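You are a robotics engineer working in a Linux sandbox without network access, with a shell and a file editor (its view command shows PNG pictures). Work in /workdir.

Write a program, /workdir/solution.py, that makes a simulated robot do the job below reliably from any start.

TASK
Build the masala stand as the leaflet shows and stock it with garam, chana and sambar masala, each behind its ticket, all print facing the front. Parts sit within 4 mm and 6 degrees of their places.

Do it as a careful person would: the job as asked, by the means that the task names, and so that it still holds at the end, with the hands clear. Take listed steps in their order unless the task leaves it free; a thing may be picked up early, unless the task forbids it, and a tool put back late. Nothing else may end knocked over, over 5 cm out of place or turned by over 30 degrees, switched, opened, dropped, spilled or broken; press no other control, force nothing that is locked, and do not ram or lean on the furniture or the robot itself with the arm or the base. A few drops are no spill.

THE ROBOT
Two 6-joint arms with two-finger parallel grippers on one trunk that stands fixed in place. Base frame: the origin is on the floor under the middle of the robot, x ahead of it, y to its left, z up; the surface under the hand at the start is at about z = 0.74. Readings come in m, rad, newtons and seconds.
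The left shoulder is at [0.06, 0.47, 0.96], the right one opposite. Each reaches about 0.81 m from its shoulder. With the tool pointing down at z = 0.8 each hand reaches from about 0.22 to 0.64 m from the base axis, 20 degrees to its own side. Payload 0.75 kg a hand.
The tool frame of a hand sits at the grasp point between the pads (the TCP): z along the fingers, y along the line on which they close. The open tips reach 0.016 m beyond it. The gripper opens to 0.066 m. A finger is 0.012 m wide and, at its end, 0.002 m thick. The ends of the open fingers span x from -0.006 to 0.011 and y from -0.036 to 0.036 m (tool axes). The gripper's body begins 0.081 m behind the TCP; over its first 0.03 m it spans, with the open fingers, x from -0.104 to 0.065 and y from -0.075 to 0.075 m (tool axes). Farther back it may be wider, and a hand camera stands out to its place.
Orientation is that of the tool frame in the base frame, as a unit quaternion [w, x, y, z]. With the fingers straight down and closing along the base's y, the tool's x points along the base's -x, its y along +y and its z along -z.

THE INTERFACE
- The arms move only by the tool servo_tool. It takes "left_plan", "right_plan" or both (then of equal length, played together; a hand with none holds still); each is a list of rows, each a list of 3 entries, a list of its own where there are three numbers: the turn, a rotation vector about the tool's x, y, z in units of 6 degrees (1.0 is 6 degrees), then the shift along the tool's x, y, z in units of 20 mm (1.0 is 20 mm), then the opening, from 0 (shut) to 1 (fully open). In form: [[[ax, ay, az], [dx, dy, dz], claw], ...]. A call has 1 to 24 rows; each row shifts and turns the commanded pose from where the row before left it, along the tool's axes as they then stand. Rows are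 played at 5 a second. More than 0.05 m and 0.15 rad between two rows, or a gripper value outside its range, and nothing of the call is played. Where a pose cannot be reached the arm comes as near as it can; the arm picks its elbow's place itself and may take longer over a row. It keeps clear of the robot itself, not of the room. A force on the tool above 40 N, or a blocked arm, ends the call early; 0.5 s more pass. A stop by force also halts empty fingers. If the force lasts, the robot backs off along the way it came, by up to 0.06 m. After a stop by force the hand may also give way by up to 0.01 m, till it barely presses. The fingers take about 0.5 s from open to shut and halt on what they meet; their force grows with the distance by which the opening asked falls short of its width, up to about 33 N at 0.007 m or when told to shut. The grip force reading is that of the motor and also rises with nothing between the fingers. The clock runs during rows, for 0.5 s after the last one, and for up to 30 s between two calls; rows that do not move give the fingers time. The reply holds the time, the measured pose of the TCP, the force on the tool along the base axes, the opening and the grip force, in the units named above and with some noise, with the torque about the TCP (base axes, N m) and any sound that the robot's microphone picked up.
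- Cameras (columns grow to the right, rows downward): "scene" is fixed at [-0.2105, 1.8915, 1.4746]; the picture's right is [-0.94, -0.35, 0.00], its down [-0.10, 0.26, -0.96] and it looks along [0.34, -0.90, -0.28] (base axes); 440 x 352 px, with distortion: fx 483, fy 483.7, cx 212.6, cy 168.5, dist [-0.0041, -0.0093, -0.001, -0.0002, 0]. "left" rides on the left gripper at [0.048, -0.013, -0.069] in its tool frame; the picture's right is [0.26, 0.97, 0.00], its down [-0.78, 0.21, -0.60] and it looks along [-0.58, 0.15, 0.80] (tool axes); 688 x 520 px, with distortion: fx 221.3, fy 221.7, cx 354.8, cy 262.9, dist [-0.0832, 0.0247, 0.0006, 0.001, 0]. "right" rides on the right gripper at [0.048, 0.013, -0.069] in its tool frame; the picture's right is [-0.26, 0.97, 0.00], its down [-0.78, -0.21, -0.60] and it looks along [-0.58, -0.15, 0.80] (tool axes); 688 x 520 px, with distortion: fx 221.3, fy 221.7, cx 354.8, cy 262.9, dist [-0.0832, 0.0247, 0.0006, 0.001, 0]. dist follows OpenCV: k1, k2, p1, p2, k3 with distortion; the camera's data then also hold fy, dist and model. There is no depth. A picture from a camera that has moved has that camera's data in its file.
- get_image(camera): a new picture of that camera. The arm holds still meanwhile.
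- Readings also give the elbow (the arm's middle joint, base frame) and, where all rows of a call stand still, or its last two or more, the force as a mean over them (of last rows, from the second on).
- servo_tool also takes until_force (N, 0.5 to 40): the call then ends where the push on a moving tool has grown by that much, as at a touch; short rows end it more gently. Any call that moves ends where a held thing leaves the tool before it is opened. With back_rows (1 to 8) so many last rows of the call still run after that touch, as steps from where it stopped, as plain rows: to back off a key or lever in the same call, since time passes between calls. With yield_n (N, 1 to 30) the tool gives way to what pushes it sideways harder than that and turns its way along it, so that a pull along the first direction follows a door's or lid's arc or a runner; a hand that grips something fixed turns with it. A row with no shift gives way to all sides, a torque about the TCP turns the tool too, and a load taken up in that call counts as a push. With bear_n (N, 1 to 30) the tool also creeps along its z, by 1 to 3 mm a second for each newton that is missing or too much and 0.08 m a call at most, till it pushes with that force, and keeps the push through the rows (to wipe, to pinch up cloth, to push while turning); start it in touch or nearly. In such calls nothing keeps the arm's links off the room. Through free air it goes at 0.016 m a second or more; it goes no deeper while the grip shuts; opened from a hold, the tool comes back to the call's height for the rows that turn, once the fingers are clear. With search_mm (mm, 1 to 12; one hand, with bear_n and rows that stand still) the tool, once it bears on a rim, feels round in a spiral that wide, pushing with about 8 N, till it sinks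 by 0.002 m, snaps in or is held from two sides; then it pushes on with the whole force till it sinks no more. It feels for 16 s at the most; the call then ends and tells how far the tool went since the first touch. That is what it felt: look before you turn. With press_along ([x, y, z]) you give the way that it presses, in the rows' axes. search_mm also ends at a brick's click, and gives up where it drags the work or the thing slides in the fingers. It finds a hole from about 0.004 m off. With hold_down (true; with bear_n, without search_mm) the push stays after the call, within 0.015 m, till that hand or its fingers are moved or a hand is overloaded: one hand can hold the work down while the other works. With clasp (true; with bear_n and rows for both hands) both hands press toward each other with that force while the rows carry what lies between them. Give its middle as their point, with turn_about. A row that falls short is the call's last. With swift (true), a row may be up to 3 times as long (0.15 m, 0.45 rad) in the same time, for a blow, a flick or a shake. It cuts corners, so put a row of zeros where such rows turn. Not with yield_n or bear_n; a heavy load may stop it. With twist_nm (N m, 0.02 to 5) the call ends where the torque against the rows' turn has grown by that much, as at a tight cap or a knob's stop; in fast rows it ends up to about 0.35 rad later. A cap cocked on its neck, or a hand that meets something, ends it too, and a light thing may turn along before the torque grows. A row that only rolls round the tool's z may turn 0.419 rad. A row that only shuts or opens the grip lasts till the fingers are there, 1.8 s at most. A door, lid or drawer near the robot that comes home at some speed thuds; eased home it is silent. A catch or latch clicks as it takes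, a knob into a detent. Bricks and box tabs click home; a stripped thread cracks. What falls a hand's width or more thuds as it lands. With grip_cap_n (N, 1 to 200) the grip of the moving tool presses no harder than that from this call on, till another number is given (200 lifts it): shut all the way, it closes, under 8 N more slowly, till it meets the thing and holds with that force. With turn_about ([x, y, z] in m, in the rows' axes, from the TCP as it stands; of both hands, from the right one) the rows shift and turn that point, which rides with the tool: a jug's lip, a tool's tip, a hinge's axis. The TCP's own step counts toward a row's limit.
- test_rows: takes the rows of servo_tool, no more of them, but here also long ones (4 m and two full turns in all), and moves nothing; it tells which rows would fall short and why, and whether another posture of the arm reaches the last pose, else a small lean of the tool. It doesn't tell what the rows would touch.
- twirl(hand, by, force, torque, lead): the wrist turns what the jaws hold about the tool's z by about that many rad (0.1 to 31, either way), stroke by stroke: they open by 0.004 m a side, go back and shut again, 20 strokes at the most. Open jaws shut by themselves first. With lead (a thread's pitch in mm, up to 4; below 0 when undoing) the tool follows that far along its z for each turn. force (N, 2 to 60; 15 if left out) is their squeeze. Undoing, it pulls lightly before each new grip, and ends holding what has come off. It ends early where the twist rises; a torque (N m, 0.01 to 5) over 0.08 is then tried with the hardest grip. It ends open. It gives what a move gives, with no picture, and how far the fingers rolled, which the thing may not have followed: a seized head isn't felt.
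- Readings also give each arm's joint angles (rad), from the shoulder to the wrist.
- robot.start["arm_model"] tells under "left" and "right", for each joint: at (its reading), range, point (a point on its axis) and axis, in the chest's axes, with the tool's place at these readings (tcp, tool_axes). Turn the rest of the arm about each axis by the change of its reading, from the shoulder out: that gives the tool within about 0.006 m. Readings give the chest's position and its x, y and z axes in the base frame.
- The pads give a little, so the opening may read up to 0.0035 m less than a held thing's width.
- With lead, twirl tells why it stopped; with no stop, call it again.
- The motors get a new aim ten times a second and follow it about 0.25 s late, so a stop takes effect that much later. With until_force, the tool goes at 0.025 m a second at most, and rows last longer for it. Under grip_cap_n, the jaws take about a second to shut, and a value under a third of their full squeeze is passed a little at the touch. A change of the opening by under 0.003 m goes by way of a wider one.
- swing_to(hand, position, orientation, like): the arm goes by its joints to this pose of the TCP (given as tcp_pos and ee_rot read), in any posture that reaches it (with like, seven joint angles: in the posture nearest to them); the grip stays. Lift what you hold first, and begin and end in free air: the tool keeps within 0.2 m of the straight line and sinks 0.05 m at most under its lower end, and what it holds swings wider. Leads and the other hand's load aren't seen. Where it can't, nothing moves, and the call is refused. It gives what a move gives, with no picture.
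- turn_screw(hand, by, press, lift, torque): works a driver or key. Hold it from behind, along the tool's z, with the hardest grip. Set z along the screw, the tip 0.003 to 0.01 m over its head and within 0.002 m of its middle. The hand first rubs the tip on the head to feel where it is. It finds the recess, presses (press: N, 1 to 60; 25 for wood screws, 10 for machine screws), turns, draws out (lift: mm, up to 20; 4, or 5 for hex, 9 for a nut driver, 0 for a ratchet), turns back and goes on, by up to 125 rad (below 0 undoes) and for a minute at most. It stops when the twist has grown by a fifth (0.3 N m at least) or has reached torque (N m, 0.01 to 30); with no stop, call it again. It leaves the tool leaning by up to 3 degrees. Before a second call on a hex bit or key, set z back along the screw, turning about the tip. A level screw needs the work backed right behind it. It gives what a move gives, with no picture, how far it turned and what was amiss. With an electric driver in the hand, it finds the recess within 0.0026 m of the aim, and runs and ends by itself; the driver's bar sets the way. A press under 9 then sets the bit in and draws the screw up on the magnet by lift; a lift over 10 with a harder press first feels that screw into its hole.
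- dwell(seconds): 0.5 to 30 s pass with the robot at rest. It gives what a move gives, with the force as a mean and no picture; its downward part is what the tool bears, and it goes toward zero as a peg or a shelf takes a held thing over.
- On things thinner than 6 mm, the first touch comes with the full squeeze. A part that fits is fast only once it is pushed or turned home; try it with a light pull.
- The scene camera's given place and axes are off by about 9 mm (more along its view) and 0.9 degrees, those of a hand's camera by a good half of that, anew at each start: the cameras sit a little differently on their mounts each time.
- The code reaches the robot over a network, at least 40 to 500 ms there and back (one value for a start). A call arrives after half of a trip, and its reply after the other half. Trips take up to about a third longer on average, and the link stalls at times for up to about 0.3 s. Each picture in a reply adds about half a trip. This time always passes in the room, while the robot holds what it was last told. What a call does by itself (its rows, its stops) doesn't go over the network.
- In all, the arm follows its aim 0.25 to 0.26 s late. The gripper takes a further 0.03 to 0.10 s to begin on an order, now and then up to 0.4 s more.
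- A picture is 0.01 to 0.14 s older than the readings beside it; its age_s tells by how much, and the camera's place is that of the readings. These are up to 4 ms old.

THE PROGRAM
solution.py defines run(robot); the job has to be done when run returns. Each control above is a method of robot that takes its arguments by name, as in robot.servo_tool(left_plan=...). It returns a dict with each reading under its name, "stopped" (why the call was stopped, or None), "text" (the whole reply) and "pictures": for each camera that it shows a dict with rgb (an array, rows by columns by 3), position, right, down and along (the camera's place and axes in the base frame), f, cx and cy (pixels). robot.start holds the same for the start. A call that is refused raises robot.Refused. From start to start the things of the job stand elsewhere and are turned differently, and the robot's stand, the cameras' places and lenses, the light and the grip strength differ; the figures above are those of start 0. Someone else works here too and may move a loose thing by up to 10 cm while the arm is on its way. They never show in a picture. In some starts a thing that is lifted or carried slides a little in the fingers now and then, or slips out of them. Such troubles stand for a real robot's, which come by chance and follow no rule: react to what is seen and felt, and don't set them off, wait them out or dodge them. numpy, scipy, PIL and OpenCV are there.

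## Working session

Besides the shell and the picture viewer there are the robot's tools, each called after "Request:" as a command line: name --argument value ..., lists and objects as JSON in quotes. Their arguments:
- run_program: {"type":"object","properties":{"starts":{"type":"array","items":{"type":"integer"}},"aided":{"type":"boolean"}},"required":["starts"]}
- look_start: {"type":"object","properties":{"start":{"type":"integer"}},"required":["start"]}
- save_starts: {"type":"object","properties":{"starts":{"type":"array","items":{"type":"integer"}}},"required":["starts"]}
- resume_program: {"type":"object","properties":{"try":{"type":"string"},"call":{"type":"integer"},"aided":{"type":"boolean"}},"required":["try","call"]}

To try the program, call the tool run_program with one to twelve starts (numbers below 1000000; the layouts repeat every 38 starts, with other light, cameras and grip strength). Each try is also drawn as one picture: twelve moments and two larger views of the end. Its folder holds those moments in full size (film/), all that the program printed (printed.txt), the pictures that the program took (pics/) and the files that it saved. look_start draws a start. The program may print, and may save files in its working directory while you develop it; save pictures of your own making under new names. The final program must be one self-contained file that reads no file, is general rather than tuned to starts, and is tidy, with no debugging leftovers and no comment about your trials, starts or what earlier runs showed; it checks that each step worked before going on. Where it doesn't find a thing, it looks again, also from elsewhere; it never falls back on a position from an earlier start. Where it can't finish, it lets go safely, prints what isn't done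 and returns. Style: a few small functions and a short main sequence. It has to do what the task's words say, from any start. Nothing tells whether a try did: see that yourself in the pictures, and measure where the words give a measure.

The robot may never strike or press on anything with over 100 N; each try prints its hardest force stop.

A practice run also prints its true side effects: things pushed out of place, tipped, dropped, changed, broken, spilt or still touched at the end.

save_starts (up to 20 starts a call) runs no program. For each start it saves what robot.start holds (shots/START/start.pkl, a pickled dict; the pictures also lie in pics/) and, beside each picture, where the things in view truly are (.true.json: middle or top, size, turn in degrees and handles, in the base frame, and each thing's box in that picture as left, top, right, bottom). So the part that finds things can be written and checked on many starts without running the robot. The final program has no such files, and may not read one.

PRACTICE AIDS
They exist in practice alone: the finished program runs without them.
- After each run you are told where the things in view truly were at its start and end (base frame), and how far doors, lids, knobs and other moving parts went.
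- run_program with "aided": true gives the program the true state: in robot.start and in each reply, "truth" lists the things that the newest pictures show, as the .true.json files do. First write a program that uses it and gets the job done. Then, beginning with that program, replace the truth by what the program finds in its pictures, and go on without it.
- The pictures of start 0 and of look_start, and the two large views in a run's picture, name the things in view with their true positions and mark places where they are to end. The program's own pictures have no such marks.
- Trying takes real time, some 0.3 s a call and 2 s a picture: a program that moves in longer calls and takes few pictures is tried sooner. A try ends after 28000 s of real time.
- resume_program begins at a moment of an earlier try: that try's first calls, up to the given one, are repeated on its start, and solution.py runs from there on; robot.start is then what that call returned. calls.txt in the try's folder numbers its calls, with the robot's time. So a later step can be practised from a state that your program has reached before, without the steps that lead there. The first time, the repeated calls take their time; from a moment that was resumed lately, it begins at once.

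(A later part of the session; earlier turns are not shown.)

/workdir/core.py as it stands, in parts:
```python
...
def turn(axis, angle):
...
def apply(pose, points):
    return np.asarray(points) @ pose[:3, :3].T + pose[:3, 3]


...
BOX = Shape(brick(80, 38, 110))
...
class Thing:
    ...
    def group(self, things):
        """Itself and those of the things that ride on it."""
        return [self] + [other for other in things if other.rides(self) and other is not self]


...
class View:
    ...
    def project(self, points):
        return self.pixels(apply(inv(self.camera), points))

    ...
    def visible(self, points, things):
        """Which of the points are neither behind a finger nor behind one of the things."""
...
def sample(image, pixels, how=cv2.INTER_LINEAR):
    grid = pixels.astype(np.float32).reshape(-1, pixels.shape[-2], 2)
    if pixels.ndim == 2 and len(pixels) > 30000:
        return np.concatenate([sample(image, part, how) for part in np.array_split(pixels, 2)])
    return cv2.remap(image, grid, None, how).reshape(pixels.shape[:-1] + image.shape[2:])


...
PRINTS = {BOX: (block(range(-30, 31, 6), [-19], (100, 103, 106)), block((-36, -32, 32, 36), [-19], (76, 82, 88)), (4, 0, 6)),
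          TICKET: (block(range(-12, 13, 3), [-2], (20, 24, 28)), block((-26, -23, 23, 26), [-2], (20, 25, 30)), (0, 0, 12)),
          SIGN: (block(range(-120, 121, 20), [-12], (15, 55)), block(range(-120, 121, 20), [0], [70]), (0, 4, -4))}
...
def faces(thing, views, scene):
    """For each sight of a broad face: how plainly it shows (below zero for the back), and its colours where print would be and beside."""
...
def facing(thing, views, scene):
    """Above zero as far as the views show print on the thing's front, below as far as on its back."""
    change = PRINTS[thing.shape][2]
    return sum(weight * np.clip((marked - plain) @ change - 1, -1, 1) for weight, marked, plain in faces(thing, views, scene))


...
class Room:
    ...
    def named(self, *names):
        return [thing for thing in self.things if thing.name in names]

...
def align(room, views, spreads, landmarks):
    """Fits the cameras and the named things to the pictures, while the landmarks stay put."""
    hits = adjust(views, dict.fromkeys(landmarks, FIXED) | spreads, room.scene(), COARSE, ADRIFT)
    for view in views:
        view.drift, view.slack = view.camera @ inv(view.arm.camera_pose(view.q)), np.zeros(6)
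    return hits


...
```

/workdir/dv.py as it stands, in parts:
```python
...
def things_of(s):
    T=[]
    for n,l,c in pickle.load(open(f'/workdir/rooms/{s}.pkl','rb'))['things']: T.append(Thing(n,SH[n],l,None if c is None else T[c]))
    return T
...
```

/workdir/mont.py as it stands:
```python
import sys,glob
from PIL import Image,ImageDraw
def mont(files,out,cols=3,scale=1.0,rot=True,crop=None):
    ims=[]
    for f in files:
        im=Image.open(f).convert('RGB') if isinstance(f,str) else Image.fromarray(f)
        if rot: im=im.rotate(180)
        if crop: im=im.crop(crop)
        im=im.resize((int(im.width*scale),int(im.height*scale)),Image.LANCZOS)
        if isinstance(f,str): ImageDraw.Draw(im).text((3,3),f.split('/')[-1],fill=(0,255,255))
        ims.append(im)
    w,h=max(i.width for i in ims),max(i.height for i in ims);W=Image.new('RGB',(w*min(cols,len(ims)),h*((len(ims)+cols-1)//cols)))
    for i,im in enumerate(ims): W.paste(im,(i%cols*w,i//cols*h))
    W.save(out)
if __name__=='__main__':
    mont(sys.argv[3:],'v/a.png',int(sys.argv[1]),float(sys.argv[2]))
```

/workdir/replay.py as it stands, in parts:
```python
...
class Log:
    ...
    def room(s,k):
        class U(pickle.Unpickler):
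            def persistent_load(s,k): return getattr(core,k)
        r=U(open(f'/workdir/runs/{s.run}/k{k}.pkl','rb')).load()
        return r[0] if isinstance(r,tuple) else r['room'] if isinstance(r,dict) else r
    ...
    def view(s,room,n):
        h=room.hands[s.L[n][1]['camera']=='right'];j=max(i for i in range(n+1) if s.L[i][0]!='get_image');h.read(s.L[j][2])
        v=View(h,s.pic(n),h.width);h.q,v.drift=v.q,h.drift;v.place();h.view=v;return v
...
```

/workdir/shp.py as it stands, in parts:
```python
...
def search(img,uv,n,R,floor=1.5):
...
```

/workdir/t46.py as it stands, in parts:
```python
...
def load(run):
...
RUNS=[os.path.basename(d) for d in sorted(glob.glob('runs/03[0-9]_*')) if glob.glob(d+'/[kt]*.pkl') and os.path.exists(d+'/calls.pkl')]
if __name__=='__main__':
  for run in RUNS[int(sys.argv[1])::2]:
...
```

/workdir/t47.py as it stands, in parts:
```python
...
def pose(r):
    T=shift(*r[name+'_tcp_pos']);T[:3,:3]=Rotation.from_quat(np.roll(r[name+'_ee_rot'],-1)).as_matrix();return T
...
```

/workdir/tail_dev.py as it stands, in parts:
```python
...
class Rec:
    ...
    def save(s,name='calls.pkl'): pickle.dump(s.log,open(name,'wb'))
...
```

```bash
cd /workdir && cat > t48.py <<'EOF'
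import glob,re,sys,collections,numpy as np
rows=collections.defaultdict(list)
for f in sorted(glob.glob('runs/032_*/printed.txt')):
    cur=None;name=''
    for l in open(f):
        w=l.split()
        if len(w)<2: continue
        if w[1]=='====': name=' '.join(x for x in w[2:4] if x.isalpha()).split()[-1];name='box' if name in('garam','chana','sambar') else name
        m=re.search(r'F(-?\d+),(-?\d+),(-?\d+)',l)
        if w[1]=='hover': cur=[f.split('/')[1][-3:],w[0],int(m[3]),float(w[4]),[]];new=True
        elif w[1] in('down','sweep','stuck','there') and cur and m and ' b ' in l or w[1] in('stuck','there') and cur:
            if new: rows[name].append(cur);new=False
            cur[4].append((w[1],float(w[4]),int(m[3])-cur[2],float(w[7])))
        elif w[1] in('left','TROUBLE') and cur: cur[4].append((w[1],0,0,0));cur=None
for name in sys.argv[1:]:
    print(name)
    for s,n,F,z,st in rows[name]:
        if name=='box' and len([1 for x in st if x[0]in('sweep','stuck')])==0 and max(x[2] for x in st[:-3])<5: continue
        print(s,n,f'{z:.0f}[{F}]',*[{'down':f'{z:.0f}:{F}','sweep':f'~{z:.0f}:{F}','stuck':f'S{z:.0f}'+(f'/{p:.0f}°' if abs(p)>1.5 else ''),'there':f'T{z:.0f}'+(f'/{p:.0f}°' if abs(p)>1.5 else ''),'left':'','TROUBLE':'FAIL'}[k] for k,z,F,p in st])
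EOF
python t48.py divider box ticket rail post sign
```

```text
divider
156 191 76[1] 68:0 61:1 52:1 45:3 37:1 30:1 22:1 13:1 5:1 0:6 T-0 
156 227 74[2] 66:0 57:-1 47:-1 39:1 30:0 22:1 14:1 5:1 -1:12 T-1 
156 265 70[0] 62:2 57:1 47:0 37:0 28:1 19:1 13:3 6:4 0:4 T-0 
156 321 73[1] 65:0 56:0 49:1 41:0 34:1 27:0 20:3 11:1 2:2 -1:3 T-0 
161 241 75[1] 66:0 57:0 43:1 35:-1 30:1 22:1 14:1 7:1 1:6 T-0 
161 281 75[1] 66:-1 60:-1 49:-1 44:-1 33:-1 25:0 16:0 7:0 -0:3 T-0 
161 322 72[2] 63:0 54:-1 45:-1 37:0 28:-1 18:0 8:-1 -0:2 T-1 
161 360 75[2] 65:0 56:0 47:0 37:-1 28:0 19:-1 11:0 2:-1 T2 
163 233 73[0] 68:1 56:3 41:1 34:0 30:1 24:2 17:1 12:2 4:1 0:4 T-0 
163 276 79[0] 71:2 63:2 54:1 45:1 38:1 30:1 23:2 15:2 7:1 0:8 T-0 
163 334 78[2] 70:-2 62:-1 54:-2 47:-1 38:-1 30:-1 22:-1 14:-1 6:0 0:4 T-0 
163 375 76[0] 68:2 60:2 53:2 44:2 37:3 28:2 20:2 11:1 2:2 -2:13 T-0 
166 211 74[2] 64:-1 56:-1 46:-1 37:0 28:0 17:-1 8:-1 1:1 T0 
166 249 73[1] 63:0 54:0 40:1 27:0 16:1 6:2 1:6 T0 
166 291 75[0] 68:4 68:5 S68 ~68:0 S68 ~67:2 S68 ~59:-2 49:0 44:3 36:1 28:1 22:4 14:2 2:1 -0:4 S-0 
166 351 78[1] 73:1 67:-1 58:0 47:0 40:2 32:1 23:0 15:0 14:7 S15/2° ~8:-1 1:2 T1 
169 294 75[-1] 68:5 70:12 S68 ~69:3 S68 ~60:0 50:1 42:1 36:2 28:1 20:2 13:3 4:2 1:6 S-0 
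169 376 76[1] 68:0 60:0 51:1 43:0 35:1 26:1 18:1 10:1 1:1 T1 
169 435 72[-2] 70:1 S70 ~68:2 S68 ~65:1 60:4 52:4 42:3 36:3 28:4 21:4 13:3 4:3 -0:7 T1 
169 484 76[0] 69:1 62:-1 52:0 42:2 33:2 24:1 16:2 8:2 0:10 T0 
174 196 78[0] 70:0 61:1 56:0 46:0 41:5 28:-1 18:1 9:2 1:6 T0 
174 233 76[1] 67:1 59:0 51:0 42:0 34:2 26:1 18:1 10:2 1:1 T1 
174 270 77[2] 63:-2 56:-2 48:0 42:0 34:-1 25:-1 16:-2 7:0 0:1 T-0 
174 324 73[1] 66:0 58:1 50:2 42:3 35:3 26:3 19:3 10:3 4:5 0:12 T9/6° FAIL
174 352 76[2] 68:0 59:0 50:0 40:0 31:0 21:-1 12:0 2:-1 1:11 S0 
177 227 73[0] 67:0 58:1 51:1 43:1 35:2 28:2 20:2 12:1 4:0 1:5 S1 
177 271 73[0] 69:0 66:0 S66 ~56:-2 47:1 38:1 30:1 20:1 10:1 1:3 T-0 
177 314 75[0] 66:1 57:2 48:2 39:1 30:1 21:1 12:2 3:2 0:8 S-0 
177 357 79[-2] 77:2 S77 ~70:0 65:2 54:3 43:3 34:3 25:4 16:6 11:13 10:22 S12/3° ~10:7 S12/3° ~10:6 S13/3° ~10:6 S12/3° ~9:5 8:22 S12/4° ~8:8 4:21 4:26 S9/6° FAIL
177 401 76[0] 68:1 58:1 50:1 41:1 32:1 23:1 16:4 6:0 1:7 T-0 
180 461 73[1] 66:1 57:0 49:0 41:0 37:4 27:0 17:0 4:0 1:5 S0 
180 501 74[0] 64:0 60:0 53:1 40:1 34:1 28:0 20:1 12:1 6:1 -0:10 T-0 
180 540 76[1] 66:0 58:-1 50:1 41:1 32:1 21:0 16:4 13:8 10:13 S12/3° ~9:9 S12/3° ~5:2 5:18 S8/5° ~4:6 4:17 S7/5° ~4:8 4:19 S8/5° ~4:8 4:11 S9/5° ~5:10 5:10 S7/6° ~4:10 S7/6° FAIL
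180 628 76[0] 67:2 58:1 48:1 40:1 31:1 23:2 15:2 5:0 0:11 T-0 
180 667 76[1] 66:0 57:1 49:1 41:1 33:-1 24:1 14:1 6:1 0:12 T-0 
185 255 74[0] 71:1 61:2 51:-1 44:-1 41:5 31:2 22:1 12:1 5:2 -1:4 T-0 
185 290 76[0] 69:1 61:0 53:1 43:0 35:1 28:2 21:1 11:0 3:2 1:10 S-0 
185 325 74[0] 66:2 62:2 55:3 45:1 39:1 32:2 23:2 15:3 7:2 0:3 T1 
185 365 75[-1] 71:0 63:1 56:2 46:1 38:2 31:2 23:3 15:3 5:2 0:6 T-0 
box
156 488 69[0] 59:0 56:0 53:0 S54 46:1 39:1 30:1 21:1 14:1 6:1 -1:6 T-1 
156 524 73[0] 67:1 58:-1 54:1 T55 48:1 41:0 34:2 27:1 18:1 10:1 2:1 -0:7 S-2 
156 562 73[0] 64:1 56:0 52:1 T53 45:1 37:1 28:1 19:2 11:1 3:1 0:11 S-1 
156 782 59[1] 50:0 41:0 T42 39:-3 S39 31:0 23:0 14:0 6:0 -1:4 T-0 
161 533 70[-2] 64:1 62:1 S62 ~62:3 S61 ~52:1 T52 46:2 39:2 31:2 25:3 18:3 10:3 1:3 T0 
161 581 74[-1] 73:0 S73 ~71:0 S71 ~67:0 60:2 54:2 T55 50:1 44:2 37:2 30:2 22:1 14:2 4:2 -1:6 T-1 
161 749 65[-1] 60:1 53:2 51:2 S51 41:1 35:2 28:2 20:3 12:2 5:2 -1:8 T-0 
166 585 76[1] 69:-1 67:-1 S67 ~57:-2 56:-1 S56 ~50:-1 T50 44:0 34:0 25:1 16:1 7:0 -1:5 T-0 
166 668 65[0] 57:0 54:0 52:0 S52 ~50:0 S50 49:0 S49 ~46:-1 41:1 34:2 27:1 18:2 11:1 5:6 5:14 S6 ~-1:0 T-1 
166 757 68[-1] 63:3 56:2 50:2 T53 50:1 S51 46:2 39:3 30:2 22:2 15:2 7:2 -0:8 T-0 
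166 963 57[0] 49:2 42:2 T41 34:1 27:1 18:1 10:0 3:1 0:7 S0 
169 896 67[1] 58:0 50:0 T50 44:-3 33:-1 26:1 19:1 11:1 3:1 0:3 S0 
169 936 67[0] 60:1 54:0 52:0 S52 ~50:-2 S50 45:1 36:0 32:2 31:11 S31 ~21:-1 18:0 10:0 6:10 6:14 S7 ~-0:-1 T-0 
174 591 72[2] 63:0 55:-2 53:-1 S53 45:-1 36:0 28:-1 20:-1 11:-2 6:11 5:16 S-1 
174 664 72[0] 64:-1 61:2 S63 ~60:-2 S60 ~58:-2 S58 ~56:-2 S56 ~54:-3 S54 FAIL
174 692 69[1] 61:-1 60:-1 S60 ~59:-3 S59 ~58:-4 S58 ~58:-3 S59 ~58:-4 S58 FAIL
177 648 73[-1] 70:1 S70 ~65:0 62:0 S62/2° ~56:1 53:-1 S53 47:2 38:0 33:1 25:1 17:1 9:2 0:4 T-2 
177 759 72[1] 65:-1 59:0 52:0 T53 38:0 32:0 26:0 21:0 12:1 3:0 0:3 S-0 
177 815 68[1] 59:1 52:0 T51 43:-1 34:0 26:1 19:0 11:0 2:-1 1:4 S-0 
180 1116 69[2] 60:2 57:7 S57/-3° ~58:3 S58/-2° ~59:2 S60/-2° ~60:1 S59 ~60:1 S60 FAIL
ticket
156 386 18[0] 13:7 4:2 2:14 S-1 
156 419 19[1] 11:5 2:1 0:9 S-1 
156 454 18[2] 11:8 10:14 S11 ~1:-5 T1 
161 440 20[1] 12:0 1:1 T0 
161 469 16[2] 7:0 1:2 T-0 
161 499 19[2] 8:0 0:6 T-0 
166 434 20[1] 13:1 4:0 -0:3 T-0 
166 476 25[2] 17:-1 12:1 11:6 S11 ~3:0 -0:2 T0 
166 511 21[2] 10:-1 0:1 T-1 
169 608 16[2] 10:10 9:12 S7 ~-1:-1 T1/2° 
169 697 19[2] 11:3 1:-2 T1 
169 735 18[-2] 12:6 4:2 2:8 S1 
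174 438 24[2] 13:0 9:7 6:11 6:16 S5/-12° FAIL
174 460 19[2] 10:-1 1:0 T2 
174 493 18[1] 11:3 3:1 -0:5 T-1 
174 524 17[1] 11:1 3:1 -0:9 T-0 
177 525 21[0] 20:1 S20 ~13:1 12:2 S13 ~12:2 S11 ~1:-1 T2 
177 565 16[-2] 14:3 S14 ~13:3 S13 ~12:2 S12 ~5:0 1:6 T1 
177 614 22[-1] 17:1 6:2 2:9 1:17 S1 
180 835 19[2] 12:1 11:8 S11 ~4:-2 1:2 T0 
180 895 20[1] 12:1 4:1 0:5 T0 
180 930 18[1] 12:5 1:5 T0 
185 431 19[2] 10:0 1:5 T-0 
185 457 19[2] 11:-1 3:-1 0:12 S-0 
185 494 20[1] 15:1 7:1 0:3 T-0 
rail
156 359 18[1] 8:0 T8 
161 397 15[0] 9:2 T9 7:1 S8 
163 418 21[-2] 16:0 9:4 T9/-2° 
166 398 23[1] 16:-1 15:4 S15 ~8:-1 T8 
169 522 18[1] 10:0 7:0 S8 
174 400 22[-1] 16:3 15:17 S15 ~7:3 T7 
177 448 17[0] 15:9 S15 ~17:4 S16 ~11:1 10:0 S11 ~8:1 S8 
180 715 23[1] 17:0 13:9 13:14 S14 ~13:8 S13 ~12:10 S12 ~12:12 S12 ~12:13 S12 FAIL
180 780 20[1] 15:7 15:12 S15 ~4:-1 T4 
185 403 18[1] 10:1 5:1 T6 
post
156 880 55[1] 45:0 40:-1 36:-1 30:1 22:1 13:0 5:1 1:7 T1 
156 935 51[2] 40:-1 31:0 21:0 12:0 3:0 -1:7 T-0 
161 995 56[2] 51:-1 47:1 40:-1 28:0 18:0 8:0 -1:3 T-1 
161 1032 53[1] 42:0 35:0 26:1 16:1 6:1 -0:16 T-0 
166 1020 60[0] 53:2 39:2 26:2 13:2 4:2 -1:8 T0 
166 1053 61[0] 58:-1 S58 ~42:-3 37:-1 24:2 12:1 0:3 T0 
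169 1263 57[1] 50:-1 39:2 28:1 18:0 8:2 -1:3 T-1 
169 1297 55[1] 46:0 36:0 27:1 16:1 6:1 -0:13 T-1 
174 979 58[2] 49:-1 43:-1 36:1 29:0 22:0 13:-1 4:-1 -1:3 T-1 
174 1040 56[0] 49:0 44:2 34:0 27:2 19:3 11:2 3:1 -0:5 S1 
177 1195 60[1] 54:-1 50:0 48:2 S48 ~38:-4 28:1 18:1 8:1 0:10 T0 
177 1237 57[2] 53:-1 42:-1 31:0 21:0 11:-1 2:0 -0:14 S-1 
185 901 58[2] 57:-1 S57 ~49:-4 44:-1 38:1 30:0 23:0 15:0 7:0 -0:0 T1 
185 960 50[2] 39:0 30:-1 20:0 11:1 1:-1 T2 
sign
156 971 24[0] 14:-1 4:-1 1:0 S1 
161 1071 30[-1] 22:1 16:0 7:1 1:9 T0 
166 1094 29[-1] 16:-1 6:0 -0:8 T-0 
169 1341 27[-1] 20:0 13:0 7:0 1:4 T0 
174 1077 25[1] 12:-2 5:-1 2:-2 T2 
177 1271 26[0] 19:0 11:-1 5:-2 0:2 T0 
185 998 26[0] 17:1 10:-1 2:-1 -0:0 S0 
```

```bash
cd /workdir && for a in "177 352 390" "180 538 560" "166 349 364"; do echo "== $a"; set -- $a; awk -v a=$2 -v b=$3 '$1+0>=a && $1+0<=b' runs/032_start$1/printed.txt | grep -E "hover|stuck|down|sweep|slid|there" | sed -E 's/TRUE.*//; s/ +[lr]:w[0-9.]+//; s/\|\|.*//' | cut -c1-100; done; python - <<'EOF'
import glob,re,numpy as np
X=[];Y=[]
for f in sorted(glob.glob('runs/032_*/printed.txt')):
    name='';xs=[]
    for l in open(f):
        w=l.split()
        if len(w)<2: continue
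        if w[1]=='====': name=w[2]
        if name=='divider':
            if w[1]=='hover': xs=[]
            if w[1]=='down' and 18<float(w[4])<45: xs.append(float(w[2]))
            if w[1] in('there','stuck'): last=float(w[2])
            if w[1]=='left': X.append((np.mean(xs or [9]),last,float(w[3])))
np.set_printoptions(precision=1,suppress=True,linewidth=220)
print(np.sort(np.array(X),0).T)
EOF
```

```text
== 177 352 390
353 hover -2.7 0.6 75.8 | 0.1 0.3 0.2 F1,1,0  
357 hover -1.0 -0.2 78.6 | 0.1 -0.0 0.1 F1,0,-2  
358 down -6.6 2.0 77.3 | 0.7 0.7 -0.2 b 0.0 0.0 0.0 F1,3,-0
360 stuck -7.1 1.2 76.9 | 0.6 0.4 0.2 F1,3,-0  
361 sweep -5.4 0.5 70.3 | 0.3 0.3 0.1 b -1.3 0.5 0.0 F1,1,-2
362 down -5.6 0.4 65.3 | 0.4 0.7 0.2 b -2.0 0.5 0.0 F2,4,-0
363 down -3.0 -0.6 53.7 | 0.0 -0.1 0.3 b -2.7 0.5 1.5 F1,1,1
364 down -0.4 -0.6 43.4 | -0.0 -0.2 0.2 b -2.7 0.5 0.7 F-0,2,1
365 down 0.0 0.3 33.8 | 0.2 -0.0 -0.1 b -2.7 0.5 0.6 F-1,1,1
366 down -0.5 0.6 24.9 | 0.0 -0.0 -0.2 b -2.7 0.5 0.6 F-1,2,2
367 down -0.7 0.5 16.1 | 0.1 0.1 -0.0 b -2.7 0.5 0.6 F-1,1,4
368 down 2.6 0.9 10.8 | 0.0 -0.2 -0.3 b -2.7 0.5 0.6 F-2,-3,11
369 down 1.6 0.6 9.8 | 0.3 -0.1 -0.1 b -2.0 0.5 1.9 F-5,-5,20
371 stuck -1.9 0.8 11.8 | -0.2 2.7 0.1 F-5,-5,20  
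372 sweep 3.8 1.9 9.8 | 0.4 -0.2 -0.1 b -1.6 0.5 1.9 F-4,-8,5
374 stuck -3.3 1.4 12.5 | 0.3 3.2 0.1 F-4,-8,5  
375 sweep 1.6 1.6 9.7 | 0.3 -0.3 -0.3 b -0.2 0.9 1.9 F-5,-10,4
377 stuck -2.8 1.0 12.7 | -0.1 2.9 -0.1 F-5,-10,4  
378 sweep 3.1 1.5 9.8 | 0.1 -0.7 -0.3 b 0.1 1.2 1.9 F-5,-10,4
380 stuck -3.2 0.9 12.5 | -0.2 3.3 -0.1 F-5,-10,4  
381 sweep 3.2 1.8 9.2 | 0.2 -0.9 -0.5 b 1.1 1.5 1.9 F-3,-9,3
382 down 3.7 2.4 8.5 | 0.3 -1.2 -0.5 b 2.2 1.9 3.2 F-7,-18,20
384 stuck -3.5 1.2 11.8 | 0.0 3.7 -0.2 F-7,-18,20  
385 sweep 2.6 1.2 8.2 | 0.0 -1.3 -0.4 b 3.5 2.6 3.2 F-6,-15,6
386 down -4.8 1.5 3.8 | 0.3 -0.3 0.0 b 4.0 2.7 4.0 F-4,-6,19
387 down -4.6 2.3 3.8 | 1.0 -0.4 0.1 b 2.1 3.0 4.0 F-1,2,24
389 stuck -13.7 1.2 8.9 | 0.8 6.4 0.1 F-1,2,24  
== 180 538 560
540 hover 1.0 0.1 76.0 | 0.1 0.4 -0.0 F0,0,1  
541 down -1.0 -0.5 66.0 | -0.2 -0.1 -0.2 b 0.0 0.0 0.0 F-2,-5,1
542 down -3.0 0.3 58.2 | -0.1 0.2 -0.2 b 0.5 0.0 0.0 F1,1,0
543 down -1.1 -0.3 49.5 | -0.1 0.1 -0.2 b 0.5 0.0 0.1 F1,2,2
544 down -1.2 -0.3 41.0 | -0.0 0.2 -0.3 b 0.4 0.0 0.1 F1,2,2
545 down -0.2 -0.5 31.6 | -0.1 0.0 -0.2 b 0.3 0.0 0.1 F0,0,2
546 down -0.7 -0.2 21.2 | -0.1 0.0 -0.1 b 0.3 0.0 0.1 F1,2,1
547 down -0.7 1.1 16.3 | 0.0 0.3 -0.2 b 0.3 0.0 -0.1 F1,-1,5
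548 down 2.0 1.6 12.6 | -0.0 0.0 -0.3 b 0.3 0.0 1.5 F-1,-5,9
549 down 3.8 1.5 9.6 | -0.1 -0.2 -0.5 b 0.8 0.3 3.6 F-4,-8,14
551 stuck -3.2 0.8 11.6 | -0.3 3.0 -0.0 F-4,-8,14  
552 sweep 2.0 1.2 9.4 | 0.2 -0.1 -0.0 b 2.2 0.6 3.6 F-7,-12,10
554 stuck -3.3 1.2 11.9 | 0.1 3.0 0.0 F-7,-12,10  
555 sweep -5.2 0.1 5.1 | 0.2 0.5 0.2 b 2.7 0.7 3.6 F-4,-6,3
556 down -5.5 1.4 5.0 | 0.7 0.8 0.4 b 0.6 0.7 3.6 F2,8,19
558 stuck -13.3 1.3 7.6 | 0.7 4.8 0.6 F2,8,19  
559 sweep 0.1 0.8 4.4 | 0.6 0.5 -0.0 b -1.7 0.9 3.6 F-5,-8,7
560 down -0.3 1.8 4.3 | 0.7 0.6 0.1 b -1.7 0.9 4.0 F-2,0,18
== 166 349 364
351 hover -0.9 -2.9 77.6 | -0.3 -0.0 0.2 F1,1,1  
352 down -2.3 0.4 73.0 | -0.2 -0.2 -0.0 b 0.0 0.0 0.0 F0,1,2
353 down -1.7 1.9 66.8 | -0.1 -0.0 0.1 b 0.0 0.0 1.7 F0,0,0
354 down -1.0 0.7 58.3 | 0.2 -0.3 0.0 b 0.2 0.5 2.6 F0,-1,1
355 down -2.4 1.6 47.3 | 0.6 0.2 -0.2 b 0.7 0.5 2.6 F-2,-4,1
356 down -0.0 0.5 40.1 | 0.4 -0.1 0.1 b -0.0 0.7 2.1 F-4,-9,3
357 down 0.2 0.6 31.5 | 0.4 -0.0 0.0 b -0.0 0.7 2.5 F-2,-8,2
358 down 0.5 0.9 23.4 | 0.5 -0.1 0.1 b -0.0 0.7 2.5 F-3,-6,1
359 down 1.6 0.5 14.9 | 0.3 -0.3 0.2 b -0.0 0.7 2.5 F-3,-4,1
360 down 3.3 0.2 13.6 | 0.3 -0.7 0.1 b 0.3 0.7 2.5 F-5,-15,8
362 stuck -1.9 -1.2 15.2 | 0.3 1.8 0.1 F-5,-15,8  
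363 sweep -0.0 1.0 8.4 | 0.0 -0.4 0.0 b 1.4 0.7 2.5 F1,1,0
364 down -1.0 2.0 0.6 | 0.2 0.0 -0.2 b 1.4 0.8 2.5 F-2,-4,3
[[-1.9 -1.5 -1.4 -1.3 -1.2 -1.2 -1.2 -1.1 -1.1 -1.1 -1.  -0.8 -0.7 -0.7 -0.6 -0.6 -0.5 -0.4 -0.3 -0.3 -0.1 -0.1  0.2  0.2  0.4  0.4  0.5  0.5  0.6  0.7  0.8  0.9  1.1  1.2  1.3  1.9]
 [-2.  -1.6 -1.6 -1.5 -1.4 -1.4 -1.2 -0.9 -0.9 -0.9 -0.8 -0.7 -0.7 -0.7 -0.7 -0.6 -0.6 -0.5 -0.4 -0.3 -0.2 -0.1 -0.1 -0.1 -0.1 -0.  -0.   0.1  0.2  0.2  0.3  0.3  0.4  0.6  0.6  1.4]
 [-1.5 -1.5 -1.4 -1.3 -1.2 -1.1 -0.9 -0.9 -0.8 -0.7 -0.5 -0.5 -0.4 -0.4 -0.3 -0.2 -0.2 -0.2 -0.2 -0.1 -0.1 -0.1 -0.1 -0.1 -0.   0.   0.   0.   0.1  0.1  0.1  0.1  0.2  0.3  0.5  0.8]]
```

```bash
cd /workdir && for a in "180 1108 1150" "180 703 733"; do echo "== $a"; set -- $a; awk -v a=$2 -v b=$3 '$1+0>=a && $1+0<=b' runs/032_start$1/printed.txt | grep -E "hover|stuck|down|sweep|slid|there|witness" | sed -E 's/TRUE.*(rail\([^;]*|box\(-[0-9]{2},[0-9]\)[^;]*).*/T \1/; s/TRUE.*//; s/ +[lr]:w[0-9.]+//; s/\|\|.*//' | cut -c1-130; done
```

```text
== 180 1108 1150
1108 witness 2.37
1116 hover -0.1 -0.8 68.6 | 0.1 -0.2 -0.1 F2,2,2  
1117 down -0.2 -1.1 59.5 | -0.1 0.0 0.2 b 0.0 0.0 0.0 F1,1,4
1118 down -4.2 -2.7 56.8 | -0.5 1.1 0.3 b 0.0 -0.0 0.0 F5,5,9
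1120 stuck 0.3 -3.1 56.8 | -0.3 -3.4 0.4 F5,5,9  
1121 sweep 0.5 -5.1 57.6 | -1.3 0.8 0.5 b -1.6 -0.9 0.0 F5,7,5
1123 stuck 5.2 -6.4 57.8 | -1.2 -1.7 0.4 F5,7,5  
1124 sweep -0.0 -1.3 59.2 | -1.0 1.0 0.2 b -1.6 -2.9 0.0 F5,7,4
1126 stuck 4.1 -1.3 59.5 | -0.6 -1.6 0.3 F5,7,4  
1127 sweep 0.9 -2.6 59.6 | -1.4 0.8 0.4 b -1.6 -3.1 0.0 F6,9,3
1129 stuck 3.3 -3.7 59.4 | -1.3 -0.4 0.3 F6,9,3  
1130 sweep -0.1 -1.2 59.9 | -1.2 0.9 0.2 b -1.6 -3.9 0.0 F4,8,3
1132 stuck 2.7 -2.1 60.1 | -1.1 -0.5 0.3 F4,8,3  
1134 witness 2.42
1141 hover -0.8 0.8 70.7 | -0.7 0.5 0.2 F1,1,1  
1142 down -0.8 -0.3 61.3 | 0.1 0.0 -0.0 b 0.0 0.0 0.0 F-4,-6,0
1143 down -0.7 -0.5 52.7 | 0.2 0.0 0.0 b 0.0 0.0 0.0 F0,1,2
1144 down 0.5 0.4 48.5 | 0.2 -0.1 0.0 b 0.0 0.0 0.0 F1,2,1
1146 there 0.7 -0.6 47.6 | 0.4 0.0 -0.1 F1,2,1
1147 down 0.4 -0.3 39.5 | 0.2 0.1 0.0 b 0.0 0.0 0.0 F0,0,1
1148 down -0.2 0.0 31.9 | 0.2 0.1 0.0 b 0.0 0.0 0.0 F-1,0,-1
1149 down -0.4 -0.6 23.8 | -0.1 -0.1 -0.1 b 0.0 0.0 0.2 F0,0,1
1150 down -0.2 0.1 13.9 | 0.0 -0.1 -0.2 b 0.0 0.0 0.2 F-1,-0,0
== 180 703 733
707 slid rail 0.87 -21.2 0.1 3.3 | 0.1 -0.1 0.0
707 hover -22.3 -0.8 18.7 | -0.2 0.5 -0.3 F0,-1,1  T rail(-31,-108) foot 33 top 54 yaw -179 tilt 0
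711 slid rail 0.96 -6.8 0.1 1.3 | 0.1 0.3 -0.1
711 hover -8.2 -1.4 18.8 | 0.1 0.3 -0.4 F4,-4,-2  T rail(-7,-108) foot 34 top 56 yaw -180 tilt 0
715 hover 0.4 0.7 23.4 | 0.2 0.3 0.3 F0,-1,1  T rail(1,-105) foot 38 top 60 yaw -179 tilt 0
716 down -0.6 0.5 16.8 | 0.2 -0.0 0.1 b 0.0 0.0 0.0 F-0,-0,1
717 down -1.2 0.2 13.3 | 0.2 -0.0 0.1 b 0.0 0.0 0.7 F-2,3,10
718 down -1.3 0.3 13.0 | 0.2 0.1 0.1 b -0.1 0.0 3.0 F-3,6,15
720 stuck -1.2 -0.2 13.8 | -0.1 0.0 -0.2 F-3,6,15  T rail(-0,-106) foot 29 top 49 yaw -180 tilt 0
721 sweep -0.8 -0.0 13.2 | 0.1 0.1 -0.3 b -0.3 0.0 3.0 F-9,14,9
723 stuck -0.3 -0.4 12.8 | 0.1 -0.2 -0.3 F-9,14,9  T rail(-2,-106) foot 27 top 49 yaw 179 tilt 0
724 sweep -0.4 -0.0 12.2 | 0.3 0.2 -0.4 b -0.3 0.0 3.0 F-10,14,11
726 stuck 0.3 -0.2 12.5 | 0.2 -0.6 -0.5 F-10,14,11  T rail(-1,-106) foot 26 top 50 yaw 179 tilt 1
727 sweep -0.6 -0.0 12.5 | -0.1 0.1 -0.6 b -0.3 0.0 3.0 F-11,17,13
729 stuck 0.1 -0.4 12.3 | -0.1 -0.8 -0.5 F-11,17,13  T rail(-1,-106) foot 25 top 50 yaw 179 tilt 1
730 sweep -1.0 -0.3 12.4 | -0.2 0.0 -0.5 b -0.3 0.0 3.0 F-11,16,14
732 stuck -0.3 -0.6 11.9 | -0.2 -1.2 -0.6 F-11,16,14  T rail(-2,-106) foot 24 top 51 yaw 179 tilt 1
```

```bash
cd /workdir && sed -i 's/mont(sys.argv\[3:\],.v\/a.png.,int(sys.argv\[1\]),float(sys.argv\[2\]))/mont(sys.argv[3:],"\/workdir\/v\/a.png",int(sys.argv[1]),float(sys.argv[2]),rot=not sys.argv[3].endswith("jpg"))/' mont.py; grep -E "^(1116|1120|1123|1141) o|^1133|^110[0-9] plan" runs/032_start180/printed.txt | cut -c1-120; n=$(grep -E "^1123 o" runs/032_start180/printed.txt | awk '{print substr($2,2)}'); python mont.py 2 1 runs/032_start180/o$n[lr].jpg
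```

```text
1105 plan 0.2 garam r (-0,97,35,camdn)
1116 o201 l d2/8 r d3/9 base:0.84/111 gara*:0.66/161
1120 o202 l d2/9 r d4/10 base:0.79/112 gara*:0.61/166
1123 o203 l d2/10 r d4/12 base:0.82/106 gara*:0.66/145
1133 TROUBLE the garam does not go in || 
1133 plan 0.2 garam r (-1,93,46,camdn)
1141 o208 l d2/6 r d4/15 base:0.71/149 divi:0.43/65 gara*:0.76/160
```

View /workdir/v/a.png

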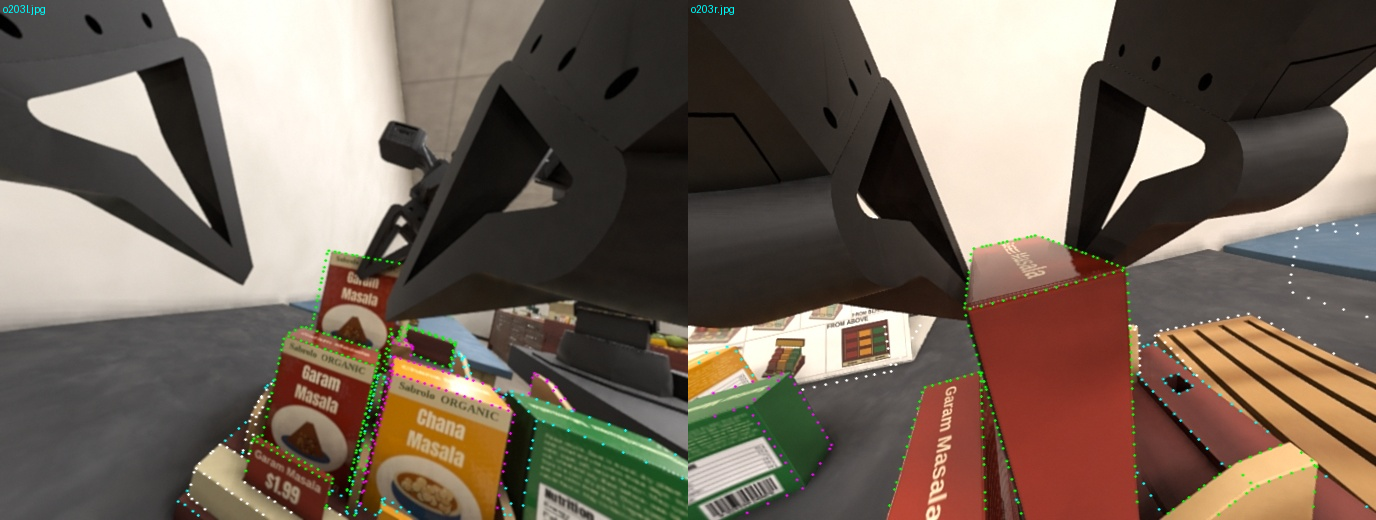

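```bash
cd /workdir && export OMP_NUM_THREADS=1 && sed -n '/^def things_of/,/^def planroom/p' dv.py | head -40; cat > t49.py <<'EOF'
from t46 import *
import dv
for run in RUNS[int(sys.argv[1])::2]:
    try: log,room,views=load(run)
    except Exception as e: print(run,e);continue
    s=int(run.split('start')[1])%38
    if s==5: continue
    ref=dv.things_of(s);out=[]
    for t in room.things:
        if t.shape in PRINTS and t.name!='other':
            r=min((r for r in ref if r.shape.high.tolist()==t.shape.high.tolist()),key=lambda r:np.linalg.norm((r.pose-t.pose)[:2,3]))
            ok=np.sign(r.pose[:3,0]@t.pose[:3,0]);f=facing(t,views,room.things)
            if ok<0 or f<3: out.append(f'{t.name}{(t.pose[:2,3]*1e3).round().tolist()} {"WRONG" if ok<0 else ""} {f:.1f}')
    print(run,*out,flush=True)
EOF
(python t49.py 0 > o1.txt 2>&1 & python t49.py 1 > o2.txt 2>&1; wait; cat o1.txt o2.txt | head -50)
```

```text
def things_of(s):
    T=[]
    for n,l,c in pickle.load(open(f'/workdir/rooms/{s}.pkl','rb'))['things']: T.append(Thing(n,SH[n],l,None if c is None else T[c]))
    return T
def redone(s):
    d=surveyed(s);r=pickle.load(open(f'/workdir/rooms/{s}.pkl','rb'));d['room'].things=things_of(s)
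    for h,g in zip(d['room'].hands,r['hands']): h.errors=g.errors
    for v,k in zip(d['views'],r['slack']): v.slack=k;v.drift=np.eye(4);v.place()
    return d
def planroom(s):
030_start106 garam ticket[319.0, -274.0]  2.4 garam[344.0, -460.0] WRONG 7.0 chana[620.0, 248.0]  2.6 chana[306.0, 189.0]  1.5 sambar[384.0, 400.0]  3.0
030_start77 sambar ticket[356.0, -271.0]  1.5 chana[512.0, 417.0] WRONG 2.1 chana[686.0, 292.0] WRONG 4.2 chana[350.0, 329.0]  2.2 sambar[424.0, 407.0]  1.3 sambar[568.0, 291.0] WRONG 5.0 sambar[675.0, 459.0] WRONG 9.6
030_start89 chana ticket[382.0, -239.0]  2.6 garam ticket[342.0, -241.0]  2.4 sambar ticket[302.0, -242.0]  2.4 garam[426.0, 561.0]  2.6 chana[690.0, 61.0] WRONG 13.9 sambar[594.0, 431.0]  1.5 sambar[583.0, 301.0] WRONG 3.8 sambar[341.0, 452.0]  1.9
031_start106 chana ticket[359.0, -269.0]  2.4 garam ticket[320.0, -274.0]  2.4 garam[441.0, 197.0]  2.7 garam[344.0, -460.0] WRONG 7.0 chana[621.0, 248.0]  2.3 chana[306.0, 189.0]  1.6
031_start118 garam[321.0, -413.0] WRONG 2.9 garam[367.0, 586.0]  1.4 chana[450.0, 401.0]  2.6 chana[631.0, 301.0] WRONG 20.3 chana[304.0, 301.0]  1.9 sambar[366.0, 413.0]  1.8
031_start124 garam ticket[325.0, -238.0]  1.9 sambar ticket[286.0, -248.0]  2.6 garam[377.0, -473.0] WRONG 4.6 chana[459.0, 424.0]  1.4 chana[300.0, 278.0]  2.8 sambar[369.0, 400.0]  2.0
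031_start128 chana ticket[410.0, -179.0]  2.8 garam ticket[370.0, -174.0]  2.4 sambar ticket[331.0, -169.0]  1.9 garam[375.0, -306.0] WRONG 2.5 chana[554.0, 579.0]  0.4 chana[367.0, 311.0]  1.5 sambar[694.0, 430.0] WRONG 2.5 sambar[491.0, 435.0] WRONG 1.3 sambar[404.0, 455.0]  2.5
032_start156 sambar ticket[347.0, -208.0]  2.0 garam[367.0, 586.0]  1.5 garam[319.0, -412.0] WRONG 2.8 chana[449.0, 402.0]  0.9 chana[631.0, 301.0] WRONG 18.2 chana[303.0, 302.0]  2.1 sambar[366.0, 413.0]  2.1
032_start161 sign[342.0, -14.0]  2.6 sambar ticket[353.0, -367.0]  1.8 garam[509.0, -598.0] WRONG 9.5 sambar[390.0, 309.0]  2.5
032_start166 chana ticket[411.0, -177.0]  2.9 garam ticket[371.0, -172.0]  2.4 sambar ticket[332.0, -167.0]  2.0 garam[377.0, -305.0] WRONG 2.6 chana[554.0, 581.0]  0.4 chana[367.0, 313.0]  2.1 sambar[490.0, 437.0] WRONG 1.3 sambar[694.0, 432.0] WRONG 2.3 sambar[404.0, 457.0]  2.2
032_start174 garam ticket[359.0, -170.0]  2.7 garam[328.0, -296.0] WRONG 7.6 garam[283.0, 506.0]  1.1 chana[631.0, 332.0] WRONG 18.4 sambar[596.0, 473.0] WRONG 4.9 sambar[547.0, 342.0] WRONG 9.4
032_start180 chana ticket[440.0, -332.0]  1.3 garam ticket[400.0, -332.0]  2.6 sambar ticket[360.0, -332.0]  2.7 garam[675.0, -521.0] WRONG 7.4 chana[463.0, 360.0]  2.5 sambar[523.0, 510.0]  0.3 sambar[335.0, 402.0] WRONG -0.3 garam[675.0, -521.0] WRONG 7.4
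030_start112 sambar ticket[384.0, -428.0]  3.0 sambar[435.0, 273.0]  1.2 sambar[674.0, 277.0] WRONG 2.6
030_start78 garam[603.0, -370.0] WRONG 5.9 chana[776.0, 207.0] WRONG 13.5 chana[506.0, 523.0] WRONG 1.0 chana[359.0, 359.0]  2.1 sambar[659.0, 526.0] WRONG 1.0 sambar[400.0, 534.0]  2.9
030_start96 garam[359.0, 241.0]  2.2 chana[348.0, 95.0]  2.2 chana[646.0, -63.0] WRONG 22.0
031_start114 garam ticket[347.0, -276.0]  2.0 sambar ticket[307.0, -279.0]  2.1 garam[328.0, -432.0]  2.6 garam[307.0, 271.0]  1.0 sambar[339.0, 381.0]  1.8
031_start125 garam ticket[382.0, -285.0]  2.6 sambar ticket[342.0, -291.0]  2.6 garam[325.0, 382.0]  2.3 chana[697.0, 376.0] WRONG 13.4 sambar[604.0, 263.0] WRONG 17.7
031_start77 sambar ticket[356.0, -271.0]  1.5 garam[325.0, 467.0]  2.4 chana[512.0, 417.0] WRONG 2.2 chana[686.0, 292.0] WRONG 3.8 chana[350.0, 329.0]  2.5 sambar[424.0, 407.0]  1.3 sambar[568.0, 291.0] WRONG 5.1 sambar[675.0, 459.0] WRONG 9.7
032_start163 garam ticket[382.0, -286.0]  2.3 sambar ticket[342.0, -291.0]  2.0 garam[325.0, 381.0]  1.8 chana[697.0, 376.0] WRONG 8.1 sambar[604.0, 262.0] WRONG 17.1
032_start169 garam ticket[436.0, -258.0]  2.7 sambar ticket[396.0, -261.0]  2.5 garam[342.0, 294.0]  1.3 garam[435.0, -488.0] WRONG 6.6 chana[482.0, 433.0]  2.1 sambar[654.0, 477.0] WRONG 9.3 sambar[688.0, 377.0] WRONG 13.3 sambar[365.0, 496.0]  0.8
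032_start177 garam ticket[431.0, -336.0]  2.5 sambar ticket[391.0, -330.0]  2.7 garam[345.0, -444.0] WRONG 1.8 sambar[656.0, 127.0] WRONG 17.2 garam[435.0, 317.0]  2.8 chana[370.0, 222.0]  2.6 chana[684.0, 251.0] WRONG 12.5 sambar[479.0, 444.0] WRONG 2.5
032_start185 chana ticket[351.0, -250.0]  2.8 garam ticket[311.0, -250.0]  1.8 sambar ticket[271.0, -251.0]  2.5 garam[324.0, -387.0]  2.0 chana[444.0, 366.0] WRONG 2.4 chana[300.0, 323.0]  2.4 sambar[480.0, 477.0] WRONG 4.1 sambar[383.0, 365.0]  2.6
```

```bash
cd /workdir && export OMP_NUM_THREADS=1 && cat > t50.py <<'EOF'
from t46 import *
def rect(view,t,side,scene,k=1):
    w,d,h=t.shape.high
    xs=np.arange(-w,w,.001/k)+.0005/k;zs=np.arange(h,0,-.001/k)-.0005/k
    P=np.stack(np.broadcast_arrays(xs[None],-d,zs[:,None]),-1)
    pose=t.pose@turn(2,(1-side)*np.pi/2);W=apply(pose,P.reshape(-1,3))
    ray=view.camera[:3,3]-apply(pose,(0,-d,h/2));c=-ray@pose[:3,1]/np.linalg.norm(ray)
    if c<.15: return None
    vis=view.visible(W,scene).reshape(P.shape[:2])
    im=sample(view.rgb,view.project(W).reshape(*P.shape[:2],2))
    return im,vis,c/np.linalg.norm(ray)
if __name__=='__main__':
    log,room,views=load('032_start180');k=71
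    views=[log.view(room,n) for n in log.files if n<=k][4:]
    rows=[]
    for t in room.named('sambar')+room.named('chana')[:1]+room.named('garam')[:1]:
        for side in(1,-1):
            R=[(r,i,v) for i,v in enumerate(views) if (r:=rect(v,t,side,room.things)) and r[1].mean()>.15]
            R.sort(key=lambda r:-r[0][2]*r[0][1].mean());row=np.zeros((112,82*14,3),np.uint8)
            for j,((im,vis,w),i,v) in enumerate(R[:14]):
                im=np.where(vis[...,None],im,im//4).copy();f=[round(float(a*np.clip((m-p)@PRINTS[BOX][2]-1,-1,1)),1) for a,m,p in faces(t,[v],room.things)]
                cv2.putText(im,f'{i} {f[0] if f else ""}',(1,106),0,.35,(255,0,255));row[:im.shape[0],j*82:j*82+im.shape[1]]=im
            rows.append(row)
        print(t.name,t.pose[:2,3]*1e3,facing(t,views,room.things))
    Image.fromarray(np.vstack(rows)).save('v/a.png')
EOF
python t50.py; sed -n 1,22p runs/032_start180/printed.txt | cut -c1-100
```

```text
sambar [522.9 509.9] 10.627135928405021
sambar [617.4 245.2] 13.186066525087295
sambar [335. 402.] 3.3852662596383483
chana [463.  359.9] 2.4929751255789414
garam [513.6 231.1] 4.4141117375392795
 69 o1 l d2/15 
 71 o2 l d2/10 samb:0.27/81
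 71 surveyed
 71 stretch 0.731
 71 pull right (150.7, 2, 55, 18.6, 90) to [0.434, -0.029, -3.208] 0.575 ['sign', 'rail']
 71 plan -1.7 sign r (0,54,10,camup)
 75 o3 r d1/1 base:0.89/268
 75 place sign 0.86 0.5 0.2 -0.0 | -0.0 -0.0 -0.1 
 79 o4 r d1/4 base:0.92/215
 79 place sign 0.86 -0.3 0.0 -0.0 | -0.0 -0.0 0.1 
 80 at grasp -1.4 -1.2 1.8 | 0.1 0.0 0.2 
 82 plan -2.2 sign r (2,51,10,camup)
 86 o5 r d1/4 sign*:0.84/187
 88 down 2.9 0.7 -1.6 | 0.1 -0.6 0.0 r:w23.3 F2,-1,6
 91 o6 r d1/3 
 91 set 5.2 3.1 -0.0 | 0.0 -0.0 -0.2 
 91 plan -0.7 rail l (0,16,10,camdn)
 96 o7 l d2/6 base:0.67/171 rail:0.35/254
 96 place rail 0.73 -16.4 8.3 0.0 | -0.0 -0.0 0.1 
 96 TROUBLE the rail has shifted || 
 97 plan -0.6 rail l (0,16,10,camdn)
100 o8 l d3/5 base:0.73/130
```

View /workdir/v/a.png

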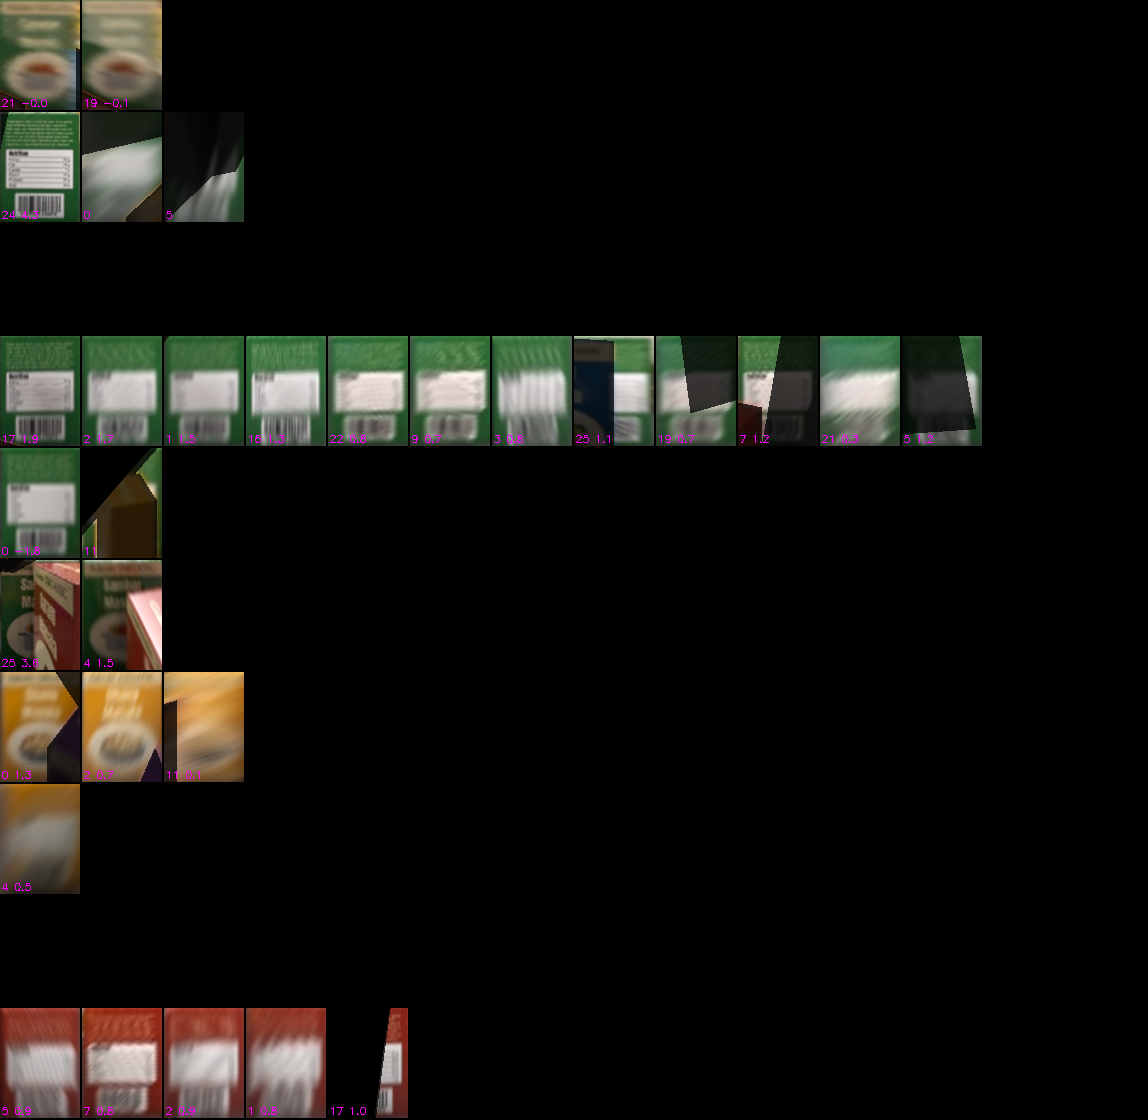

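```bash
cd /workdir && export OMP_NUM_THREADS=1 && cat > t51.py <<'EOF'
"""finished stands: rectified fronts of all printed parts, from the last pictures"""
from t50 import *
rows=[]
for run in sys.argv[1:]:
    log=Log(run);n=int(next(l for l in log.text if ' inspect ' in l).split()[0]);room=log.room(n)
    for h in room.hands: h.drift=np.eye(4)
    ns=[k for k in log.files if k<=n];views=[log.view(room,k) for k in ns[-10:]]
    stand=room.base.group(room.things);align(room,views,{},stand)
    row=np.zeros((112,82*9+62*3+310,3),np.uint8);x=0;txt=[]
    for t in sorted([t for t in stand if t.shape in PRINTS],key=lambda t:(t.shape.high[0],t.local[0,3].round(2),t.local[1,3])):
        R=[(r,side) for v in views for side in(1,-1) if (r:=rect(v,t,side,room.things)) and r[1].mean()>.08]
        F=[r for r,side in R if side>0]
        if F:
            im,vis,w=max(F,key=lambda r:r[2]*r[1].mean());im=np.where(vis[...,None],im,im//4)
        elif R: im,vis,w=max([r for r,_ in R],key=lambda r:r[2]*r[1].mean());im=np.where(vis[...,None],im,im//4).copy();cv2.putText(im,'BACK',(1,60),0,.5,(255,0,255))
        else: im=np.zeros((5,80,3),np.uint8)
        row[:im.shape[0],x:x+im.shape[1]]=im;x+=im.shape[1]+1;txt.append(f'{facing(t,views,room.things):.1f}')
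    rows.append(row);print(run,*txt)
Image.fromarray(np.vstack(rows)).save('v/a.png')
EOF
python t51.py 032_start{156,161,166,169,174,177,185}
```

```text
032_start156 3.4 3.5 3.6 2.4 7.7 15.4 3.1 8.4 20.3 2.2 10.2 18.6 29.3
032_start161 2.6 3.0 2.9 7.1 10.0 11.2 8.6 11.2 13.5 8.8 12.1 13.7 19.9
032_start166 3.1 3.9 1.7 8.0 15.8 15.8 10.9 13.9 14.7 8.4 10.2 8.6 18.6
032_start169 1.1 1.0 1.9 4.0 6.5 8.3 5.6 9.7 12.4 3.2 10.9 14.1 18.6
032_start174 2.8 3.1 3.9 1.6 6.3 14.7 1.4 8.3 17.3 1.4 8.4 16.4 27.0
032_start177 0.6 2.0 1.5 7.0 8.8 8.1 9.0 12.3 10.9 7.2 11.8 11.1 19.0
032_start185 3.4 3.9 3.8 2.3 8.3 14.6 2.7 10.3 15.6 2.0 9.4 16.7 28.4
```

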